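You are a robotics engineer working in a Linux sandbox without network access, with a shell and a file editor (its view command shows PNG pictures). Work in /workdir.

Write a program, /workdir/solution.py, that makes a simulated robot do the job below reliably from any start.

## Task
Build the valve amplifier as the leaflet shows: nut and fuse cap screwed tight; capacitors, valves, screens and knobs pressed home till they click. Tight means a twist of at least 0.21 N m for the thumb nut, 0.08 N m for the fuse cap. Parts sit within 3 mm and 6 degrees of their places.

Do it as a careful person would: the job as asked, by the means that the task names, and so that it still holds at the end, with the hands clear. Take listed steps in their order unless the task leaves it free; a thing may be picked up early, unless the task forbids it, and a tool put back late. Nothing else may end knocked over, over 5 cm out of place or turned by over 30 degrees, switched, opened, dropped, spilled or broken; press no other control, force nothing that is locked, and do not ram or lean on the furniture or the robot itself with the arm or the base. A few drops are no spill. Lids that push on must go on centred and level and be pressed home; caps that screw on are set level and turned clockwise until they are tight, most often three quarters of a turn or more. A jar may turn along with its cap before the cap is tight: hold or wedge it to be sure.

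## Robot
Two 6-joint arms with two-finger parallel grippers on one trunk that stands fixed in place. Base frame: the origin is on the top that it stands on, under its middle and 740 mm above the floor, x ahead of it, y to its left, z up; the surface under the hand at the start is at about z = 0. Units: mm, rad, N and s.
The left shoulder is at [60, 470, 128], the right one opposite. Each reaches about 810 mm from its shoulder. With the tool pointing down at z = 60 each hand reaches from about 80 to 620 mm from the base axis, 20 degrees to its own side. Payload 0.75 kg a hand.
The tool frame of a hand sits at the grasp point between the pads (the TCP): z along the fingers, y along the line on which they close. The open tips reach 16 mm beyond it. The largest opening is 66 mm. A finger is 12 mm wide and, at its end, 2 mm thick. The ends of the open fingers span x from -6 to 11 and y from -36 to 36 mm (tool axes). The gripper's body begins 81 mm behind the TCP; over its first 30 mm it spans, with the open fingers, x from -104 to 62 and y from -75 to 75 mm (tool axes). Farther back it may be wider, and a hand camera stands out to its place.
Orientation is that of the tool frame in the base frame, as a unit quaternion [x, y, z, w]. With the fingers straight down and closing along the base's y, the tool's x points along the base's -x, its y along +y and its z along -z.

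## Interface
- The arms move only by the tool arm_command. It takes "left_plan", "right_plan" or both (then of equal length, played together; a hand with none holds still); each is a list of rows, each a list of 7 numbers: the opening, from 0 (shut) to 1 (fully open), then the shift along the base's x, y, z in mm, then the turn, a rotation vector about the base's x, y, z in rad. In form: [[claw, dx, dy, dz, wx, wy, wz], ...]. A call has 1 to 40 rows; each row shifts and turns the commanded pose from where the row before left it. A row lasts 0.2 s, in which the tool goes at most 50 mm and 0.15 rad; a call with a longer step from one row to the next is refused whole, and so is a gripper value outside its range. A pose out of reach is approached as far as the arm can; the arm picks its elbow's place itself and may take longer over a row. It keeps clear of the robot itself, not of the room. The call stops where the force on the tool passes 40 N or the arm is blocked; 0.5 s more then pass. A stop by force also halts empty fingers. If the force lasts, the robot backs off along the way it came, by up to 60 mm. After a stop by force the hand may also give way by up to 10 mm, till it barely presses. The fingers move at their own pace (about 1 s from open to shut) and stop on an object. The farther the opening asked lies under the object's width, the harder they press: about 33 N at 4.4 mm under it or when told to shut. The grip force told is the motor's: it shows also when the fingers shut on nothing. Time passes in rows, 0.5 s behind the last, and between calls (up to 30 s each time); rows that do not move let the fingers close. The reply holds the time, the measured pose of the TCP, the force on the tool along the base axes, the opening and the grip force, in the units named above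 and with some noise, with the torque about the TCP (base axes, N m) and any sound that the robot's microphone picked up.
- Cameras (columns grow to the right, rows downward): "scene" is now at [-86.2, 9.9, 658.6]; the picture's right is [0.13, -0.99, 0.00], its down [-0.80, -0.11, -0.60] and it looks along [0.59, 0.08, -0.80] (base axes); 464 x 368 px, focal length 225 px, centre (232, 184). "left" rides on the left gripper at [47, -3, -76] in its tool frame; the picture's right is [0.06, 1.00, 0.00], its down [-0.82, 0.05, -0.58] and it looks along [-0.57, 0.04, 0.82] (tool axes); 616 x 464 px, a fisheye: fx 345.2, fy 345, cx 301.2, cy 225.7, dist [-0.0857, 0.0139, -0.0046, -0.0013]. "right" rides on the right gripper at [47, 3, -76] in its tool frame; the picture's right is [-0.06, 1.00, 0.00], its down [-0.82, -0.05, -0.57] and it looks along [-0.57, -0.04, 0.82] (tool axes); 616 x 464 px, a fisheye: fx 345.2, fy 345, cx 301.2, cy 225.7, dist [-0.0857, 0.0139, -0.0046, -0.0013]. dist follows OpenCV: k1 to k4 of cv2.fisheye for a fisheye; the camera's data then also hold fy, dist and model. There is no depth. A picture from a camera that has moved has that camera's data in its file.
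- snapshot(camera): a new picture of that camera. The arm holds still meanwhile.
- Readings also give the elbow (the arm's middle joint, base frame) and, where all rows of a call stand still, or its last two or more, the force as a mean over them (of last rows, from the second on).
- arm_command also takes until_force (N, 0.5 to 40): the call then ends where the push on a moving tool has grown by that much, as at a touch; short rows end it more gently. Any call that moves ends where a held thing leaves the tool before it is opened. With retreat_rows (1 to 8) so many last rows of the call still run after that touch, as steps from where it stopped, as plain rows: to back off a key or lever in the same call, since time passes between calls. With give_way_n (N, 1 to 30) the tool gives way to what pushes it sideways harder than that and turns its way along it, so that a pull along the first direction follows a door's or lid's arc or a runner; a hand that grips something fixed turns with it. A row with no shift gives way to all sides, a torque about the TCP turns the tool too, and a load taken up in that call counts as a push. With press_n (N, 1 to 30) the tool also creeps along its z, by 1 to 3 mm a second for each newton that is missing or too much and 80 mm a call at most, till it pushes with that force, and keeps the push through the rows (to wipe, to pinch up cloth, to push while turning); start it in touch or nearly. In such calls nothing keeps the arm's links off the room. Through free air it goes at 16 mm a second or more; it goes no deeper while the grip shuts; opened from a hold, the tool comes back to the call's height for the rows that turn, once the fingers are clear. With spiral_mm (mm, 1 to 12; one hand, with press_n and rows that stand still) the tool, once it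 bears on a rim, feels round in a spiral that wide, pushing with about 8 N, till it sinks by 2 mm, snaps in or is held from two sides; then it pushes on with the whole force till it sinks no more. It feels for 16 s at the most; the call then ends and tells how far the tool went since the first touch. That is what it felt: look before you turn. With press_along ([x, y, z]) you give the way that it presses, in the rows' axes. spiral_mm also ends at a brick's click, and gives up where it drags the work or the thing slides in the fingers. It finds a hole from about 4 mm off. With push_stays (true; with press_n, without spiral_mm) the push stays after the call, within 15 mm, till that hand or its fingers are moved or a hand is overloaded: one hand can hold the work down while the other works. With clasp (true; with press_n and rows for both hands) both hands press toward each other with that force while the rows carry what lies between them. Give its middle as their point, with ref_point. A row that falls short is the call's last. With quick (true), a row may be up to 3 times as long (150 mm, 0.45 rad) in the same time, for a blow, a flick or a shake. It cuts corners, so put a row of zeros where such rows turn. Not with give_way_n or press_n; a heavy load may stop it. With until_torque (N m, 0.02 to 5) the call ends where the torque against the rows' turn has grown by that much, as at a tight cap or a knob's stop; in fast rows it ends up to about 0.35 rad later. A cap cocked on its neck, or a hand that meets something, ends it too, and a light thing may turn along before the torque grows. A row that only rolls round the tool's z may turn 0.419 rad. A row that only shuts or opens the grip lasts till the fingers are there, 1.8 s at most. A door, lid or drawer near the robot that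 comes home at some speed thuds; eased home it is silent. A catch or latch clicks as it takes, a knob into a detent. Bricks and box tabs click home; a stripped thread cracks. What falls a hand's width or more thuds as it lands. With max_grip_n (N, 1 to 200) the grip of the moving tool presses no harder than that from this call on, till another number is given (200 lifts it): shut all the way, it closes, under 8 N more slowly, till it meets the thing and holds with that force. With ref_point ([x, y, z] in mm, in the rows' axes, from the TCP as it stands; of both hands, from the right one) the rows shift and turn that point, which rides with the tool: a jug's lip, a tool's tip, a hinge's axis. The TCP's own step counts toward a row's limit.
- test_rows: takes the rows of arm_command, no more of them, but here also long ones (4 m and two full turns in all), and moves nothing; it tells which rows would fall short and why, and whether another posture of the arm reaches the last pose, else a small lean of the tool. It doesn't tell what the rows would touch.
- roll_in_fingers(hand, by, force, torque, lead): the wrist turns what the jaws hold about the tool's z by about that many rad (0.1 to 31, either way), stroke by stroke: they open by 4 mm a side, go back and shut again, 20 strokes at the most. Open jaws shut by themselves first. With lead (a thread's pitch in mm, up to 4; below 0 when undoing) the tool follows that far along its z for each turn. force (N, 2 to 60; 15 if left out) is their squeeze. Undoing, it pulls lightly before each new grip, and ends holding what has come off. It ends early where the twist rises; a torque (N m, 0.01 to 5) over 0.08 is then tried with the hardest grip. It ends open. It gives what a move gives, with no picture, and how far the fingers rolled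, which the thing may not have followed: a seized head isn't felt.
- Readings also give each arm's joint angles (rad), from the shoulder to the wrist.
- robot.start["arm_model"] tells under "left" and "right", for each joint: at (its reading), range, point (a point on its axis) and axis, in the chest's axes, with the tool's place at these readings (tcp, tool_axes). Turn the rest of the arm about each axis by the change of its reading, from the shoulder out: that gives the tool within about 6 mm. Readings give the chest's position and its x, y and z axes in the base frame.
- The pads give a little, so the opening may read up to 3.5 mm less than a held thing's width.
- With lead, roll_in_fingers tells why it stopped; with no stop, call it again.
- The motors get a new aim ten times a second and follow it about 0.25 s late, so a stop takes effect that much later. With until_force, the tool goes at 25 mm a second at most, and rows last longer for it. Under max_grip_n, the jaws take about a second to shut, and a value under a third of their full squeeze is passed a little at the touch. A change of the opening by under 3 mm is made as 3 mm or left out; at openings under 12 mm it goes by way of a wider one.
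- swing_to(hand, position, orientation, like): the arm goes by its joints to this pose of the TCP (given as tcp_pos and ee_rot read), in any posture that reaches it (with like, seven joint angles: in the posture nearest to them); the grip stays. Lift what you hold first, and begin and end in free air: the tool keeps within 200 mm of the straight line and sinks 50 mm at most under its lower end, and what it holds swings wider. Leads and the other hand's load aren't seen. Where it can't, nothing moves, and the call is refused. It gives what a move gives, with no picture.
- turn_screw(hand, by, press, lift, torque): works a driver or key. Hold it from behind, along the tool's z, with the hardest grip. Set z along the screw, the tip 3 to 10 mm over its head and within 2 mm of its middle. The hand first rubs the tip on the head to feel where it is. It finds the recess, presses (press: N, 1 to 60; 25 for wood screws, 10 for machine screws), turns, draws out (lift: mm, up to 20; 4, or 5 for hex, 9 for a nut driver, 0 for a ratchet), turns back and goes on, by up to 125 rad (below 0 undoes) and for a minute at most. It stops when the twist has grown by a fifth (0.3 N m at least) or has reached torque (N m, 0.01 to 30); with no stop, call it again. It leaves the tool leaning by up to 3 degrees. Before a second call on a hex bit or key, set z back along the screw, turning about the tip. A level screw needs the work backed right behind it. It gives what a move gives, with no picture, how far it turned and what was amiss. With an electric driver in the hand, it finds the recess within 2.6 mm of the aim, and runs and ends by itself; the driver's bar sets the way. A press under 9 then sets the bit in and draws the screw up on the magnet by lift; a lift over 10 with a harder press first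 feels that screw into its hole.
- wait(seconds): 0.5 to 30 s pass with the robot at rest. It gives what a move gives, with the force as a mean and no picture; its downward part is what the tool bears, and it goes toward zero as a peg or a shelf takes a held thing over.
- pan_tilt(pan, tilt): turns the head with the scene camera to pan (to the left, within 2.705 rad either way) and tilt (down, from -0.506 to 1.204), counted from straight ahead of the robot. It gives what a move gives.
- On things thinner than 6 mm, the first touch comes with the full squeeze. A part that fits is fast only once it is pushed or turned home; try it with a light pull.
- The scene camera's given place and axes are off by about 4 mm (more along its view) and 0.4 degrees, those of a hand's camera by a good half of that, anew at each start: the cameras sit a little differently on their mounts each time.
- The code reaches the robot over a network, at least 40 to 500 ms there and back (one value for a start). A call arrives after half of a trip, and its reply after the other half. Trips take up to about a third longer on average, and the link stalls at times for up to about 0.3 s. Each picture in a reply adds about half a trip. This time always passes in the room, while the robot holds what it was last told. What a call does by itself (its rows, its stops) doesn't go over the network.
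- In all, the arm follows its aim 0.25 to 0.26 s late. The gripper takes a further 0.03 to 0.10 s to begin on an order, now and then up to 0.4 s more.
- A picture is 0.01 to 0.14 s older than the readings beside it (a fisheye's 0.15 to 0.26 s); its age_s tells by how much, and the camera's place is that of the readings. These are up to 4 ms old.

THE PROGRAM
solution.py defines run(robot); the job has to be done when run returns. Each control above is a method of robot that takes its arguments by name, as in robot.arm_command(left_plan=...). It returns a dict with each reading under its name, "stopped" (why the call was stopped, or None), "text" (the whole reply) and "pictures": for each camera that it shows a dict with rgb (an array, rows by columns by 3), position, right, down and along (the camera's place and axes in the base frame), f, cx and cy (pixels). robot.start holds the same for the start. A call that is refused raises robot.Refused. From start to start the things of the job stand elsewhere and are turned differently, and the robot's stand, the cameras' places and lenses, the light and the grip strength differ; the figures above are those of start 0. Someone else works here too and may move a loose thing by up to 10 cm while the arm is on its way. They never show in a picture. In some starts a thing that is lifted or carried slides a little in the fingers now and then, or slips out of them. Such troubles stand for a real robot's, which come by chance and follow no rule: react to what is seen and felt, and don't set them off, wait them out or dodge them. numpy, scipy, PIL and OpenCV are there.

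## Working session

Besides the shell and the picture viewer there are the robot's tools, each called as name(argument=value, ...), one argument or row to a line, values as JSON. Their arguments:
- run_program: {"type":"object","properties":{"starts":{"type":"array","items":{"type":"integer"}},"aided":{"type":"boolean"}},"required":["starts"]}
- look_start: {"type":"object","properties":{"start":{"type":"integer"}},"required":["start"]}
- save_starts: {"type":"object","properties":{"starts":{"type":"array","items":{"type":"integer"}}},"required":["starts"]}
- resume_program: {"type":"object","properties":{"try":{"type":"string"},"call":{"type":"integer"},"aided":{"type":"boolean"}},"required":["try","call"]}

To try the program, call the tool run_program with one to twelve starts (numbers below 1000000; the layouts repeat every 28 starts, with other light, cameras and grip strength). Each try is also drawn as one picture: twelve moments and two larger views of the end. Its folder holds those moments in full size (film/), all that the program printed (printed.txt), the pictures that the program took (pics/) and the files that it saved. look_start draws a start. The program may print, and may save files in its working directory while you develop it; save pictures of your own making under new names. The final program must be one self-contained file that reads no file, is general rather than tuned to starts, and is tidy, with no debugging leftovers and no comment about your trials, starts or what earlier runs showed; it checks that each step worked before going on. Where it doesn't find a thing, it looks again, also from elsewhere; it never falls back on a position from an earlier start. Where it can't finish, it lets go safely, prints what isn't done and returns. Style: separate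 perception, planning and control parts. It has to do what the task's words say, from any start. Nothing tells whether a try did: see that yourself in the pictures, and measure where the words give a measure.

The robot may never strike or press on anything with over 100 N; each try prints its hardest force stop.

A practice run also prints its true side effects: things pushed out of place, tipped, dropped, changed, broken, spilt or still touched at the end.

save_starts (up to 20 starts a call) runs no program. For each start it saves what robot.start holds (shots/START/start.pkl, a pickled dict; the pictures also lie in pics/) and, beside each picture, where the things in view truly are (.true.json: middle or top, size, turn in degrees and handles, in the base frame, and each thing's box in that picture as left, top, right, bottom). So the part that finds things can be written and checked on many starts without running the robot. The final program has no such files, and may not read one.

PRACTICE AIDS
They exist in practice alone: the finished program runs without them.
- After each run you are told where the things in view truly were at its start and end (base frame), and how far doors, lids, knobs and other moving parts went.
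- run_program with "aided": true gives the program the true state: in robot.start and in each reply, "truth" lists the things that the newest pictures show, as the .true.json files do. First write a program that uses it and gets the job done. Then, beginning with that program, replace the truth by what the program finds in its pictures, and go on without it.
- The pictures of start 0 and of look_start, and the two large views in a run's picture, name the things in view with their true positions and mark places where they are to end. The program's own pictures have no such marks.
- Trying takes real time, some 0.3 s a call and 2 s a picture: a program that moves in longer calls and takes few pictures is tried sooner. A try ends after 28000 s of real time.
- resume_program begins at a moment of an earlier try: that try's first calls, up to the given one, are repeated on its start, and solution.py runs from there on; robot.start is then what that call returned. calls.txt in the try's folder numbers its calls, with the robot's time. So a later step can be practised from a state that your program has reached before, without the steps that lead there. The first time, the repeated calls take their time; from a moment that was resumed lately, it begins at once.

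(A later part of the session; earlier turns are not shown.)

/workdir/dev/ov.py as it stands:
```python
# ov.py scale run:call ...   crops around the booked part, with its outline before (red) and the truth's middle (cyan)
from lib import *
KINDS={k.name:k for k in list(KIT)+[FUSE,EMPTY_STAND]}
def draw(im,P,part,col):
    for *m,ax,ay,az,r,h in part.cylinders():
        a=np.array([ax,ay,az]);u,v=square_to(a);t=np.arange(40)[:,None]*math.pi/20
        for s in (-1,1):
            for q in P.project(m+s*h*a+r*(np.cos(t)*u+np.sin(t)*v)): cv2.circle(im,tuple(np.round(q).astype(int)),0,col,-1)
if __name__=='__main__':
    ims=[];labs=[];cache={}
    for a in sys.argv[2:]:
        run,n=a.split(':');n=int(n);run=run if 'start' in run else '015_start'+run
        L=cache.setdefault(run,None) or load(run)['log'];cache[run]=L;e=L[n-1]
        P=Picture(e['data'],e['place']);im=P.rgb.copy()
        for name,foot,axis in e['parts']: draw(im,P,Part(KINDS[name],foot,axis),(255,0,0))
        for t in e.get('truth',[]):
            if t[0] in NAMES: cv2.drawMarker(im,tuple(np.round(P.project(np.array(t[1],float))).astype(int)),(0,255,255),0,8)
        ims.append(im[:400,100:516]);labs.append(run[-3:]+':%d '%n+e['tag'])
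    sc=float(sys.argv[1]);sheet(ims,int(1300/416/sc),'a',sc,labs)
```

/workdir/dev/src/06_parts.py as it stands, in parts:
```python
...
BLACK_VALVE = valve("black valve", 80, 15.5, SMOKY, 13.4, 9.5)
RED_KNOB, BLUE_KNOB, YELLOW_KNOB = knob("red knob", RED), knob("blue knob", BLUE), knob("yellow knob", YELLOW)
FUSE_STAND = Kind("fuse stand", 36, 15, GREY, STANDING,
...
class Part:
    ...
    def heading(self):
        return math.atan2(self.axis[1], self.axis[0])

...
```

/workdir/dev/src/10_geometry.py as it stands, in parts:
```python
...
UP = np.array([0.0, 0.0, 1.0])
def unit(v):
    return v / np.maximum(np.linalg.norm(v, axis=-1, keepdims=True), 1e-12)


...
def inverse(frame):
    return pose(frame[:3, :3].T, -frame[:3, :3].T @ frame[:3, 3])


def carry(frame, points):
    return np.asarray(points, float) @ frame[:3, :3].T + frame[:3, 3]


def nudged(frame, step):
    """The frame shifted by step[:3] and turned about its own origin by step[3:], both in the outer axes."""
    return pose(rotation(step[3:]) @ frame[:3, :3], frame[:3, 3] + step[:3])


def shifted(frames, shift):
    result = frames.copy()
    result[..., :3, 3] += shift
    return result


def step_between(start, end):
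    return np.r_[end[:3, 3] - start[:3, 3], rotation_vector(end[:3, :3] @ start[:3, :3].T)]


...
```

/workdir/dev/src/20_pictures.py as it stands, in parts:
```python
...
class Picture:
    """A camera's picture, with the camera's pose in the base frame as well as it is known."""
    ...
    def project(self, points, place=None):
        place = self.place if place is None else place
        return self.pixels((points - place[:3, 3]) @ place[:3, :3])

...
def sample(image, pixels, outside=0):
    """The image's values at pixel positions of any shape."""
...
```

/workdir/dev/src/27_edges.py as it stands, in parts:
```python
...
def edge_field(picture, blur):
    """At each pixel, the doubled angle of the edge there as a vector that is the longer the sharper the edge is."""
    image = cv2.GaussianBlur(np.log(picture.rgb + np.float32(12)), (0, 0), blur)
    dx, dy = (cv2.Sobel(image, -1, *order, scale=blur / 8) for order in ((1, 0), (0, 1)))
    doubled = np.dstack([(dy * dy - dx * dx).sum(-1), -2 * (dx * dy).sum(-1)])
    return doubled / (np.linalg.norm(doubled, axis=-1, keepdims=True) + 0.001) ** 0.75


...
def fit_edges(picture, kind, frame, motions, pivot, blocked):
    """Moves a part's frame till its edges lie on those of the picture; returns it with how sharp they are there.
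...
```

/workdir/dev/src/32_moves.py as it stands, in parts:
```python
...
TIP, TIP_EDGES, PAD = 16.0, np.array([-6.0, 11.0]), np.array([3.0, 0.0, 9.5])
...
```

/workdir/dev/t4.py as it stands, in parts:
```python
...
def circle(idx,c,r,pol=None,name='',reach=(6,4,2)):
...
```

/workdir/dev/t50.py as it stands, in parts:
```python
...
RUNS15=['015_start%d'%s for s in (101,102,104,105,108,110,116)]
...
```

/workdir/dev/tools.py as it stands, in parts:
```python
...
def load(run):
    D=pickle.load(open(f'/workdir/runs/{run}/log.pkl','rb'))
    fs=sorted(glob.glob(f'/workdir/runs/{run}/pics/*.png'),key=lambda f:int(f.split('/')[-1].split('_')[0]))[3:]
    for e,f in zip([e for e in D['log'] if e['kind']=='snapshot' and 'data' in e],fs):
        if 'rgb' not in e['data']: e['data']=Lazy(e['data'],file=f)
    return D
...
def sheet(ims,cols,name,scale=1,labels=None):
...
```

```bash
cd /workdir/dev; cat > t51.py <<'EOF'
from t50 import *
import dataclasses
names=sys.argv[1:]
data=collections.defaultdict(list)
for run in RUNS15:
    L=load(run)['log']
    for i,e in enumerate(L):
        if e['tag'].startswith('track') or (e['tag'].startswith('put') and 'valve' not in e['state']['kind'] and 'capac' not in e['state']['kind']):
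            k=e['state']['kind'];data['red knob' if 'knob' in k else k].append(e)
M=np.array([[1.5,0,0,0,0,0],[0,0.4,0,0,0,0],[0,0,1.5,0,0,0],[0,0,0,0,0.012,0]],float)
ims=[];labs=[]
for name in names or data:
    K=KINDS[name];items=[]
    for e in data[name][:14]:
        P=Picture(e['data'],e['mount']);H=e['state']['held'];items.append((P,H,edge_field(P,0.8).copy()))
    for it in range(2):
        Fs=[fit_edges(P,K,H,M,PAD,P.blocked)[0] for P,H,_ in items]
        top=lambda F:F[:3,3]+F[:3,2]*K.height
        bias=np.median([np.r_[top(F)-top(H),step_between(H,F)[3:]] for F,(P,H,_) in zip(Fs,items)],0)
        Fs=[nudged(shifted(F,F[:3,2]*K.height),-bias) for F in Fs];Fs=[shifted(F,-F[:3,2]*K.height) for F in Fs]
        def resp(hs,rs,half=None):
            tot=0
            for F,(P,H,E) in zip(Fs,items):
                eye=carry(inverse(F),P.eye);a=math.atan2(eye[1],eye[0])+np.linspace(-1.2,1.2,17)+(math.pi if half else 0)
                ring=np.c_[np.cos(a),np.sin(a),0*a];pts=rs[...,None,None]*ring+hs[...,None,None]*UP
                px=P.project(carry(F,pts));t=unit(P.project(carry(F,pts+0.1*np.cross(UP,ring)))-px)
                tot=tot+((sample(E,px)*np.stack([t[...,0]**2-t[...,1]**2,2*t[...,0]*t[...,1]],-1)).sum(-1)*(sample(P.blocked,px,1)==0)).mean(-1)
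            return tot/len(items)
        rims=[]
        for h,r in K.rims:
            top_=h>K.height-0.75*K.radius
            hs,rs=np.meshgrid(h+np.arange(-2,2.01,0.1),r+np.arange(-1.2,1.21,0.1)*top_)
            v=resp(hs,rs)+top_*resp(hs,rs,1)-0.004*((hs-h)**2+(rs-r)**2);j=v.argmax()
            rims.append((round(float(hs.flat[j]),1),round(float(rs.flat[j]),1)))
            if it==1: print('   ',rims[-1],'front %.2f back %.2f'%(resp(hs.flat[j:j+1],rs.flat[j:j+1])[0],resp(hs.flat[j:j+1],rs.flat[j:j+1],1)[0]),end='')
        K=dataclasses.replace(K,rims=tuple(rims))
    print('\n',name,'bias',bias[[0,2]],bias[4]*57.3)
    rs,hs=np.meshgrid(np.arange(0.5,K.radius+2,0.2),np.arange(K.height+3,-3,-0.2))
    im=np.uint8(np.clip(np.dstack([resp(hs,rs),resp(hs,rs,1),0*hs])*600,0,255));im[::25,:4]=255;im[-4:,22::25]=255
    ims.append(im);labs.append(name[:7])
sheet(ims,len(ims),'a',1.6 if names else 0.75,labs)
EOF
OMP_NUM_THREADS=1 python3 t51.py "ring transformer" "clamp disc" "thumb nut" fuse "fuse cap" capacitor "valve screen" "red knob"; OMP_NUM_THREADS=1 python3 t51.py "green valve" "red valve" "black valve"
```

```text
    (29.5, 3.4) front 0.65 back 0.73    (11.2, 29.0) front 0.48 back 0.00    (19.5, 28.5) front 0.50 back 0.00    (28.5, 27.5) front 0.34 back 0.44
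 ring transformer bias [0.31 0.05] -0.20061063731087742
    (3.9, 23.9) front 0.43 back 0.08    (12.6, 10.5) front 0.40 back 0.10    (11.9, 3.4) front 0.43 back 0.43
 clamp disc bias [-0.12 -0.16] -0.11833368714260896
    (4.0, 13.8) front 0.32 back 0.00    (14.0, 13.4) front 0.41 back 0.38    (13.7, 3.4) front 0.36 back 0.37
 thumb nut bias [-0.47  0.6 ] -0.9069706867004579
    (1.6, 3.1) front 0.21 back 0.03    (7.4, 3.1) front 0.46 back 0.17    (26.5, 3.1) front 0.40 back -0.07    (31.7, 3.2) front 0.29 back 0.21
 fuse bias [-0.08  0.83] -0.26527823647381465
    (2.3, 11.0) front 0.30 back -0.04    (27.6, 10.2) front 0.28 back 0.51    (27.7, 7.1) front 0.70 back 0.68
 fuse cap bias [-0.07 -0.07] -0.12794854796276173
    (0.5, 15.0) front 0.35 back -0.02    (46.1, 14.0) front 0.29 back 0.36    (46.4, 11.7) front 0.50 back 0.50
 capacitor bias [0.08 0.06] -0.06743948069954654
    (1.8, 14.5) front 0.18 back -0.02    (-2.3, 12.5) front 0.02 back 0.06    (52.4, 14.5) front 0.46 back 0.39    (52.3, 5.4) front 0.56 back 0.58
 valve screen bias [-0.11  0.19] -0.11661264398188666
    (2.4, 11.5) front 0.27 back -0.01    (16.6, 12.2) front 0.36 back 0.34    (16.8, 12.1) front 0.34 back 0.35
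 red knob bias [-0.54  1.61] -0.3721232843915519
    (-2.6, 9.0) front 0.25 back -0.03    (-0.5, 9.0) front 0.25 back -0.05    (8.5, 9.0) front 0.17 back -0.05    (13.7, 9.0) front 0.19 back -0.01    (35.7, 8.9) front 0.12 back 0.15
 green valve bias [3.43 2.12] -0.18015473664698978
    (0.4, 11.4) front 0.29 back -0.08    (2.0, 11.4) front 0.38 back -0.07    (3.6, 11.4) front 0.41 back -0.06    (16.5, 11.4) front 0.18 back 0.05    (53.8, 12.0) front 0.11 back 0.17
 red valve bias [-1.73  0.24] 0.458681672765763
    (0.5, 13.4) front 0.24 back -0.03    (2.0, 13.4) front 0.25 back -0.03    (4.0, 13.4) front 0.26 back -0.04    (15.2, 13.4) front 0.14 back 0.04    (70.3, 13.1) front 0.17 back 0.22
 black valve bias [2.07 1.64] 0.01089369104214571
```

View /workdir/v/a.png

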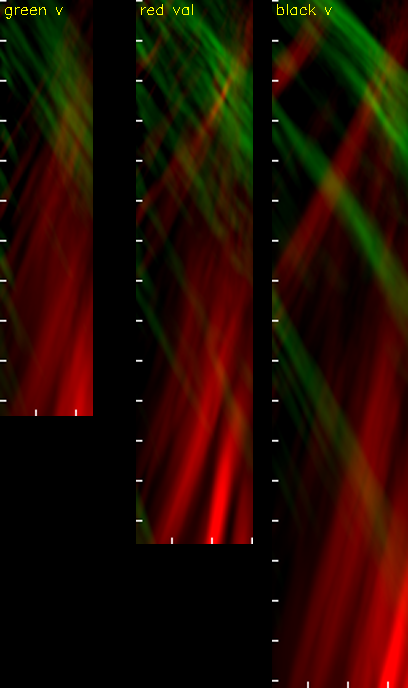

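```bash
cd /workdir/dev; cat > t52.py <<'EOF'
from t50 import *
ims=[];labs=[]
for run,names in (('015_start110',('green valve','red valve','black valve')),('015_start116',('green valve','black valve','red knob'))):
    L=load(run)['log']
    for nm in names:
        e=[e for e in L if e['tag'].startswith('track') and e['state']['kind']==nm][0]
        P=Picture(e['data'],e['mount']);H=e['state']['held'];K=KINDS[nm]
        c=P.project(H[:3,3]+H[:3,2]*K.height*0.7);s=2.4 if K.radius<12 else 1.9
        A=np.array([[s,0,150-s*c[0]],[0,s,215-s*c[1]]]);im=cv2.warpAffine(np.uint8(255*(P.rgb/255)**0.7),A,(300,460),flags=cv2.INTER_CUBIC)
        for h,r in K.rims:
            for q in P.project(carry(H,[heading(a)*r+UP*h for a in np.arange(16)*math.pi/8])): cv2.circle(im,tuple(np.round(A@[*q,1]).astype(int)),1,(255,0,255),-1)
        ims.append(im);labs.append(nm)
sheet(ims,3,'a',1,labs)
EOF
python3 t52.py
```

```text
(no output)
```

View /workdir/v/a.png

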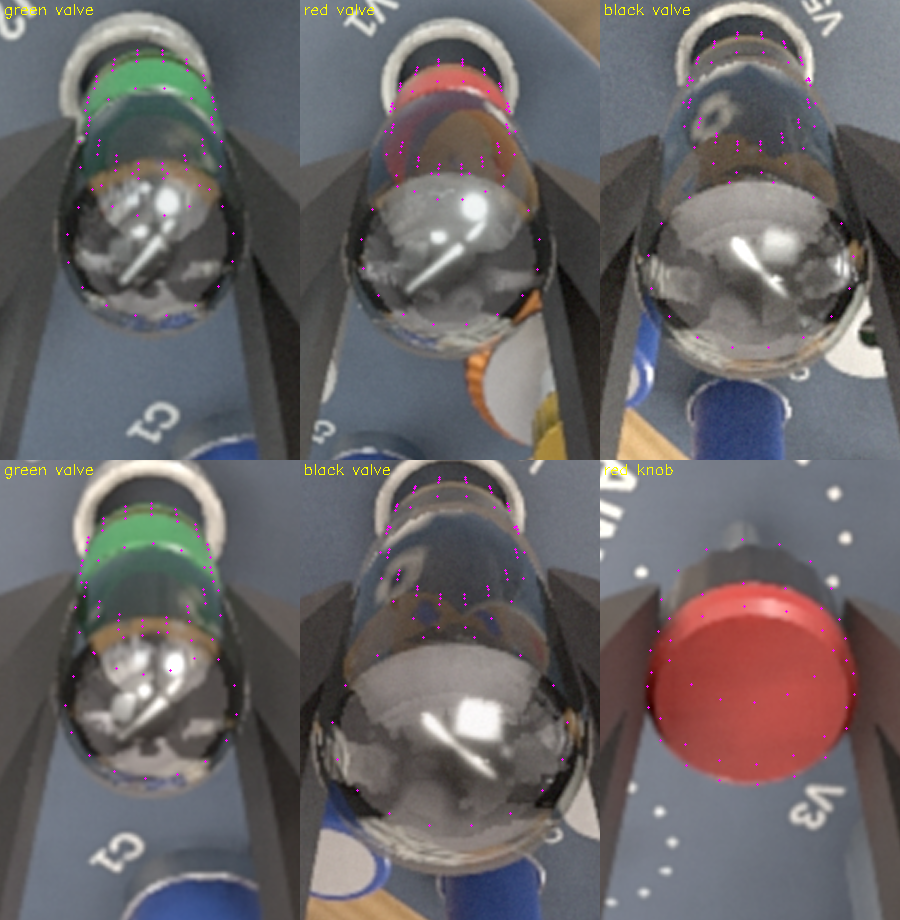

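```bash
cd /workdir/dev; wc -l src/*; cat src/00_head.py src/05_kit.py src/06_parts.py src/10_geometry.py
```

```text
     8 src/00_head.py
    21 src/05_kit.py
   162 src/06_parts.py
   146 src/10_geometry.py
   182 src/20_pictures.py
   232 src/22_chassis.py
    25 src/24_table.py
   258 src/26_parts.py
    65 src/27_edges.py
   189 src/30_room.py
   183 src/32_moves.py
   223 src/40_hand.py
   152 src/50_scout.py
   185 src/60_handling.py
    66 src/70_build.py
  2097 total
"""Builds the valve amplifier as its leaflet shows."""
import math
from dataclasses import dataclass, field
from functools import cached_property, lru_cache

import cv2
import numpy as np
from scipy.spatial.transform import Rotation


# =====================================================================================================
# The kit and the hands (mm). The chassis frame has x from V1 to V6, y towards the back, z up from the table.
# =====================================================================================================

DECK = 40.0
DECK_HALF = (160.0, 100.0)
RIM_TOP = 49.0
BOLT, BOLT_TOP, PAD_RADIUS = (-108.0, 60.0), 92.0, 30.5
FUSE_HOLDER, HOLDER_TOP = (117.5, 62.0), 58.0
VALVE_RINGS = {"V1": (-134.0, -6.0, 12.0, 14.9), "V2": (-80.0, -6.0, 9.4, 12.0), "V3": (-28.0, -6.0, 9.4, 12.0),
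               "V4": (24.0, -6.0, 9.4, 12.0), "V5": (79.0, -6.0, 13.9, 16.9), "V6": (135.0, -6.0, 13.9, 16.9)}
CLIP_RINGS = {"C1": (-20.0, 62.0, 16.5), "C2": (45.0, 62.0, 16.5)}
DIALS, DIAL_RADIUS, SHAFT_TOP = {"GAIN": (-70.0, -66.0), "TONE": (0.0, -66.0), "LEVEL": (70.0, -66.0)}, 17.0, 52.0
LEAFLET_SIZE, LEAFLET_LEAN = (420.0, 300.0), math.radians(30)

SIDES = ("left", "right")
MAX_GAP = 66.0
CAMERA_MOUNTS = {"left": ((-28.10, -26.45, 83.60), (47.0, -2.8, -75.75)),
                 "right": ((-26.88, -28.53, 90.17), (47.0, 2.8, -75.75))}

(PLAIN, WARM, WOOD, BLUE, GREEN, RED, ORANGE, YELLOW, BRASS, BAND, GREY, DARK, SHADE, LIT, SMOKY, SILVER,
 MIRROR, METAL, GLASS) = range(19)
STANDING, LYING, UPSIDE_DOWN = "standing", "lying", "upside down"


@dataclass(frozen=True)
class Kind:
    """A kind of part: a body of revolution that is built of cylinders (from, to, radius, look), foot first.

    Its sharp edges are the outlines of its walls (from, to, radius) and its rims (height, radius).
    """

    name: str
    height: float
    radius: float
    key: int
    usually: str
    pieces: tuple
    walls: tuple = ()
    rims: tuple = ()
    upright: tuple = ()

    def guise(self, standing):
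        """The look that it is first spotted by, and its pieces; a standing valve shows mainly its silvered dome."""
        return (SILVER, self.upright) if standing and self.upright else (self.key, self.pieces)


def valve(name, height, radius, colour, base, plate):
    dome = height - 0.5 * radius
    return Kind(name, height, radius, colour, LYING,
                ((0, 16, base, colour), (2, 5, base + 0.05, BAND if colour == SMOKY else PLAIN), (16, height - 9, plate, SMOKY),
                 (height - 9, height - 3, plate, PLAIN), (18, height - 2, radius, GLASS)),
                ((0, 16, base), (16, height - 0.8 * radius, plate), (dome - 2, dome + 1, 0.8 * radius)),
                ((0, base), (2, base), (5, base), (16, base), (dome - 2, 0.85 * radius)),
                ((0, 5, base, PLAIN), (5, 16, base, SHADE if colour == SMOKY else colour), (16, dome - 4, radius, PLAIN),
                 (dome - 1, dome + 1, 0.83 * radius, SILVER)))


def knob(name, colour):
    return Kind(name, 19.5, 11.6, colour, STANDING, ((0, 14.5, 11.6, SHADE), (14.5, 19.5, 11.5, colour), (19, 19.6, 2.5, LIT)),
                ((0, 19.5, 11.5),), ((0, 11.5), (14.5, 11.5), (19.3, 11)))


TRANSFORMER = Kind("ring transformer", 30, 29, ORANGE, STANDING,
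                   ((0, 30, 28.4, ORANGE), (10, 20, 29, PLAIN), (-0.1, 30.1, 3.1, SHADE)),
                   ((4, 26, 28.4), (0, 30, 20)), ((30, 3.3), (10, 29), (20, 29), (27, 27.5)))
DISC = Kind("clamp disc", 11, 24, GREY, STANDING, ((0, 3, 24, METAL), (3, 11, 10.8, METAL), (-0.1, 11.1, 3.1, SHADE)),
            ((0, 3, 24), (3, 11, 10.8)), ((3, 24), (11, 10.8), (11, 3.3)))
NUT = Kind("thumb nut", 14, 14, YELLOW, STANDING, ((0, 14, 13.8, BRASS), (-0.1, 14.1, 2.8, SHADE)),
           ((0, 14, 13.8),), ((0, 13.8), (14, 13.6), (14, 2.8)))
FUSE = Kind("fuse", 32, 3.2, GREY, STANDING, ((0, 32, 3.15, METAL), (6, 26, 3.2, GREY)),
            ((0, 32, 3.15),), ((0, 3.15), (6, 3.15), (26, 3.15), (32, 3.15)))
FUSE_CAP = Kind("fuse cap", 27, 11, SMOKY, STANDING, ((0, 27, 11, DARK), (26, 27.1, 7.3, GREY)),
                ((0, 27, 11),), ((0, 11), (26.5, 10.8), (27, 7.3)))
CAPACITOR = Kind("capacitor", 46, 15, BLUE, LYING, ((0, 45.6, 15, BLUE), (45, 46, 12, METAL)),
                 ((0, 46, 15),), ((0.5, 15), (45, 15), (46, 12)))
SCREEN = Kind("valve screen", 52, 14.5, GREY, LYING, ((0, 52, 14.5, METAL), (-0.1, 1, 12.5, DARK), (51, 52.1, 4.5, DARK)),
              ((0, 52, 14.5),), ((0, 14.5), (0, 12.5), (52, 14.4), (52, 5.3)))
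GREEN_VALVE = valve("green valve", 46, 10, GREEN, 9.0, 6.0)
RED_VALVE = valve("red valve", 62, 13, RED, 11.4, 7.5)
BLACK_VALVE = valve("black valve", 80, 15.5, SMOKY, 13.4, 9.5)
RED_KNOB, BLUE_KNOB, YELLOW_KNOB = knob("red knob", RED), knob("blue knob", BLUE), knob("yellow knob", YELLOW)
FUSE_STAND = Kind("fuse stand", 36, 15, GREY, STANDING,
                  ((0, 14.9, 15, PLAIN), (14, 15, 14, MIRROR), (15, 35.5, 3.2, PLAIN), (35.5, 36, 3.15, GREY)),
                  ((0, 15, 15), (15, 36, 3.15)), ((0, 15), (15, 15), (30, 3.15), (36, 3.15)))
STAND_TOP, FUSE_IN_STAND = 15.0, 4.0
EMPTY_STAND = Kind("empty fuse stand", STAND_TOP, 15, PLAIN, STANDING, ())
TUBES = (CAPACITOR, SCREEN)
KIT = {TRANSFORMER: 1, DISC: 1, NUT: 1, FUSE_STAND: 1, FUSE_CAP: 1, CAPACITOR: 2, GREEN_VALVE: 3, SCREEN: 3,
       RED_VALVE: 1, BLACK_VALVE: 2, RED_KNOB: 1, BLUE_KNOB: 1, YELLOW_KNOB: 1}


@dataclass(eq=False)
class Part:
    """A part's pose, with how well it fits the pictures, how much of it they show and how sure its way round is."""

    kind: Kind
    foot: np.ndarray
    axis: np.ndarray
    fit: float = 0.0
    view: float = 0.0
    way_round: float = 0.0

    @property
    def middle(self):
        return self.foot + self.axis * self.kind.height / 2

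    @property
    def state(self):
        return STANDING if self.axis[2] > 0.7 else UPSIDE_DOWN if self.axis[2] < -0.7 else LYING

    @property
    def heading(self):
        return math.atan2(self.axis[1], self.axis[0])

    @property
    def level(self):
        """The height of what it rests on."""
        return self.middle[2] - (self.kind.radius if self.state == LYING else self.kind.height / 2)

    @property
    def top(self):
        return 2 * self.middle[2] - self.level

    @property
    def core(self):
        """Points along its axis that lie a radius or more from its ends."""
        return self.middle + np.linspace(-1, 1, 5)[:, None] * self.axis * max(self.kind.height / 2 - self.kind.radius, 0)

    @property
    def frame(self):
        """A frame at its foot with z along its axis; if it lies, x points straight down."""
        first, second = square_to(self.axis)
        return pose(np.column_stack([second, -first, self.axis]), self.foot)

    def reversed(self):
        return Part(self.kind, self.foot + self.axis * self.kind.height, -self.axis, self.fit, self.view, -self.way_round)

    def cylinders(self):
        """Rows of middle, axis, radius and half height."""
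        kind = self.kind
        pieces = kind.pieces if kind in (DISC, FUSE_STAND) else [(0, kind.height, kind.radius, PLAIN)]
        return [(*(self.foot + self.axis * (low + high) / 2), *self.axis, radius, (high - low) / 2) for low, high, radius, _ in pieces]


SLIDE, PRESS, SCREW = "slide", "press", "screw"


@dataclass(frozen=True)
class Seat:
    """A step of the leaflet: a part's place on the chassis, and the heights of its foot on the way there.

    Above `clear` it is free to move sideways, at `entry` it meets the narrow fit, and at `home` it is to stay.
    """

    name: str
    kind: Kind
    at: tuple
    clear: float
    entry: float
    home: float
    way: str
    torque: float = 0.0

    def frame(self, chassis, height):
        return shifted(chassis, chassis[:3, :3] @ [*self.at[:2], height])


STEPS = (
    Seat("transformer", TRANSFORMER, BOLT, BOLT_TOP, BOLT_TOP, DECK, SLIDE),
    Seat("clamp disc", DISC, BOLT, BOLT_TOP, BOLT_TOP, DECK + 30, SLIDE),
    Seat("thumb nut", NUT, BOLT, BOLT_TOP, BOLT_TOP, DECK + 41, SCREW, 0.21),
    Seat("fuse", FUSE, FUSE_HOLDER, HOLDER_TOP, HOLDER_TOP, DECK, SLIDE),
    Seat("fuse cap", FUSE_CAP, FUSE_HOLDER, DECK + 32, HOLDER_TOP, DECK + 10, SCREW, 0.08),
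    *(Seat(name, CAPACITOR, CLIP_RINGS[name], RIM_TOP, RIM_TOP, DECK, PRESS) for name in ("C1", "C2")),
    *(Seat(name, GREEN_VALVE, VALVE_RINGS[name], RIM_TOP, RIM_TOP, DECK, PRESS) for name in ("V2", "V3", "V4")),
    *(Seat("screen " + name, SCREEN, VALVE_RINGS[name], DECK + 46, RIM_TOP, DECK, PRESS) for name in ("V2", "V3", "V4")),
    Seat("V1", RED_VALVE, VALVE_RINGS["V1"], RIM_TOP, RIM_TOP, DECK, PRESS),
    *(Seat(name, BLACK_VALVE, VALVE_RINGS[name], RIM_TOP, RIM_TOP, DECK, PRESS) for name in ("V5", "V6")),
    *(Seat(name, kind, DIALS[name], SHAFT_TOP, SHAFT_TOP, DECK + 1, PRESS)
      for name, kind in (("GAIN", RED_KNOB), ("TONE", BLUE_KNOB), ("LEVEL", YELLOW_KNOB))))


# =====================================================================================================
# Geometry
# =====================================================================================================

UP = np.array([0.0, 0.0, 1.0])


def unit(v):
    return v / np.maximum(np.linalg.norm(v, axis=-1, keepdims=True), 1e-12)


def heading(angle):
    return np.array([math.cos(angle), math.sin(angle), 0.0])


def rotation(vector):
    return cv2.Rodrigues(np.asarray(vector, float))[0]


def rotation_vector(matrix):
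    return Rotation.from_matrix(matrix).as_rotvec()


def turn_between(a, b):
    """The rotation vector that takes the unit vector a to the unit vector b."""
    axis = np.cross(a, b)
    return unit(axis) * math.atan2(np.linalg.norm(axis), a @ b)


def pose(rot=None, place=(0, 0, 0)):
    result = np.eye(4)
    if rot is not None:
        result[:3, :3] = rot
    result[:3, 3] = place
    return result


def inverse(frame):
    return pose(frame[:3, :3].T, -frame[:3, :3].T @ frame[:3, 3])


def carry(frame, points):
    return np.asarray(points, float) @ frame[:3, :3].T + frame[:3, 3]


def nudged(frame, step):
    """The frame shifted by step[:3] and turned about its own origin by step[3:], both in the outer axes."""
    return pose(rotation(step[3:]) @ frame[:3, :3], frame[:3, 3] + step[:3])


def shifted(frames, shift):
    result = frames.copy()
    result[..., :3, 3] += shift
    return result


def step_between(start, end):
    return np.r_[end[:3, 3] - start[:3, 3], rotation_vector(end[:3, :3] @ start[:3, :3].T)]


def square_to(axis):
    """Two unit vectors at right angles to the axis and to each other."""
    first = unit(np.cross(axis, [1.0, 0, 0] if abs(axis[2]) > 0.7 else UP))
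    return first, np.cross(axis, first)


def hand_turn(azimuth, lean=0.0):
    """Tool axes with the fingers down, the camera's side towards the azimuth, the tips leant that way."""
    side = heading(azimuth)
    x = side * math.cos(lean) + UP * math.sin(lean)
    z = side * math.sin(lean) - UP * math.cos(lean)
    return np.column_stack([x, np.cross(z, x), z])


class Kinematics:
    """An arm of ideal build: its six joint angles and its tool pose."""

    UPPER_ARM = (59.55, 300.0)
    FOREARM = 300.0
    HAND = 199.7
    LOW = np.array([-3.05, -1.81, 0.035, -3.05, -1.83, -3.05])
    HIGH = np.array([3.05, 1.22, 3.10, 3.05, 2.199, 3.05])
    FLANGE = np.array([[0, 0, 1.0], [0, 1, 0], [-1, 0, 0]])

    def __init__(self, side):
        self.sign = 1 if side == "left" else -1
        self.shoulder = np.array([60.0, 470.0 * self.sign, 128.0])

    def chain(self, q):
        """The tool pose, with a point on each joint's axis and the axes."""
        s = self.sign
        axes = np.array([[0, 0, -s], [0, 1, 0], [0, 1, 0], [-s, 0, 0], [0, 1, 0], [-s, 0, 0]], float)
        links = ([0, 0, 0], [self.UPPER_ARM[0], 0, self.UPPER_ARM[1]], [self.FOREARM, 0, 0],
                 [0, 0, 0], [0, 0, 0], [self.HAND, 0, 0])
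        rot, place, points = np.eye(3), self.shoulder, np.zeros((6, 3))
        for i, angle in enumerate(q - np.array([0, 0, math.pi / 2, 0, 0, 0])):
            turn = rotation(axes[i] * angle)
            points[i], axes[i] = place, rot @ axes[i]
            rot = rot @ turn
            place = place + rot @ links[i]
        return pose(rot @ self.FLANGE, place), points, axes

    def forward(self, q):
        return self.chain(q)[0]

    def refine(self, q, place):
        """Sharpens coarse joint readings by the finer reading of the tool's place."""
        tool, points, axes = self.chain(q)
        slopes = np.cross(axes, tool[:3, 3] - points)
        return q + slopes @ np.linalg.solve(slopes.T @ slopes + 150 ** 2 * np.eye(3), place - tool[:3, 3])

    def wrist(self, tools):
        return tools[..., :3, 3] - self.HAND * tools[..., :3, 2] - self.shoulder

    def solve(self, tools):
        """The joint angles for tool poses, elbow up and wrist unflipped; NaN where they are too far."""
        x, y, z = np.moveaxis(self.wrist(tools), -1, 0)
        upper, span = math.hypot(*self.UPPER_ARM), np.sqrt(x * x + y * y + z * z)
        span = np.where((100 < span) & (span < upper + self.FOREARM), span, np.nan)
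        bend, azimuth = math.atan2(*self.UPPER_ARM), np.arctan2(y, x)
        q2 = np.arctan2(np.hypot(x, y), z) - np.arccos((upper ** 2 + span ** 2 - self.FOREARM ** 2) / (2 * upper * span)) - bend
        q3 = math.pi - np.arccos((upper ** 2 + self.FOREARM ** 2 - span ** 2) / (2 * upper * self.FOREARM)) + bend
        c, s, level, rise = np.cos(azimuth), np.sin(azimuth), np.sin(q2 + q3), np.cos(q2 + q3)
        forearm = np.array([[c * level, s * level, rise], [-s, c, 0 * c], [-c * rise, -s * rise, level]])
        m = np.moveaxis(forearm, (0, 1), (-2, -1)) @ tools[..., :3, :3] @ self.FLANGE.T
        roll, spin = np.arctan2(m[..., 1, 0], -m[..., 2, 0]), np.arctan2(m[..., 0, 1], m[..., 0, 2])
        pitch = np.arccos(np.clip(m[..., 0, 0], -1, 1))
        return np.stack([-self.sign * azimuth, q2, q3, -self.sign * roll, pitch, -self.sign * spin], -1)

    def ease(self, tools):
        """How many rad the poses leave to spare from every limit and from a straight wrist or elbow; below 0: too few."""
        q, wrist = self.solve(tools), self.wrist(tools)
        spare = np.minimum(q - self.LOW - [0.17, 0.17, 0.46, 0.17, 2.18, 0.17], self.HIGH - q - [0.17, 0.1, 0.1, 0.17, 0.12, 0.17])
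        return np.nan_to_num(np.minimum(spare.min(-1), np.hypot(wrist[..., 0], wrist[..., 1]) / 110 - 1), nan=-1.0)

    def weight_torques(self, tool, points, axes):
        """What the links' weight asks of each joint, in N m."""
        masses = ((0.3 * points[1] + 0.7 * points[2], 0.79, 2), (0.6 * points[2] + 0.4 * points[4], 0.74, 3),
                  (0.55 * points[4] + 0.45 * tool[:3, 3], 0.75, 6))
        torques = np.zeros(6)
        for place, mass, joints in masses:
            arm = (place - points[:joints]) * 9.81e-3 * mass
            torques[:joints] += axes[:joints, 1] * arm[:, 0] - axes[:joints, 0] * arm[:, 1]
        return torques
```

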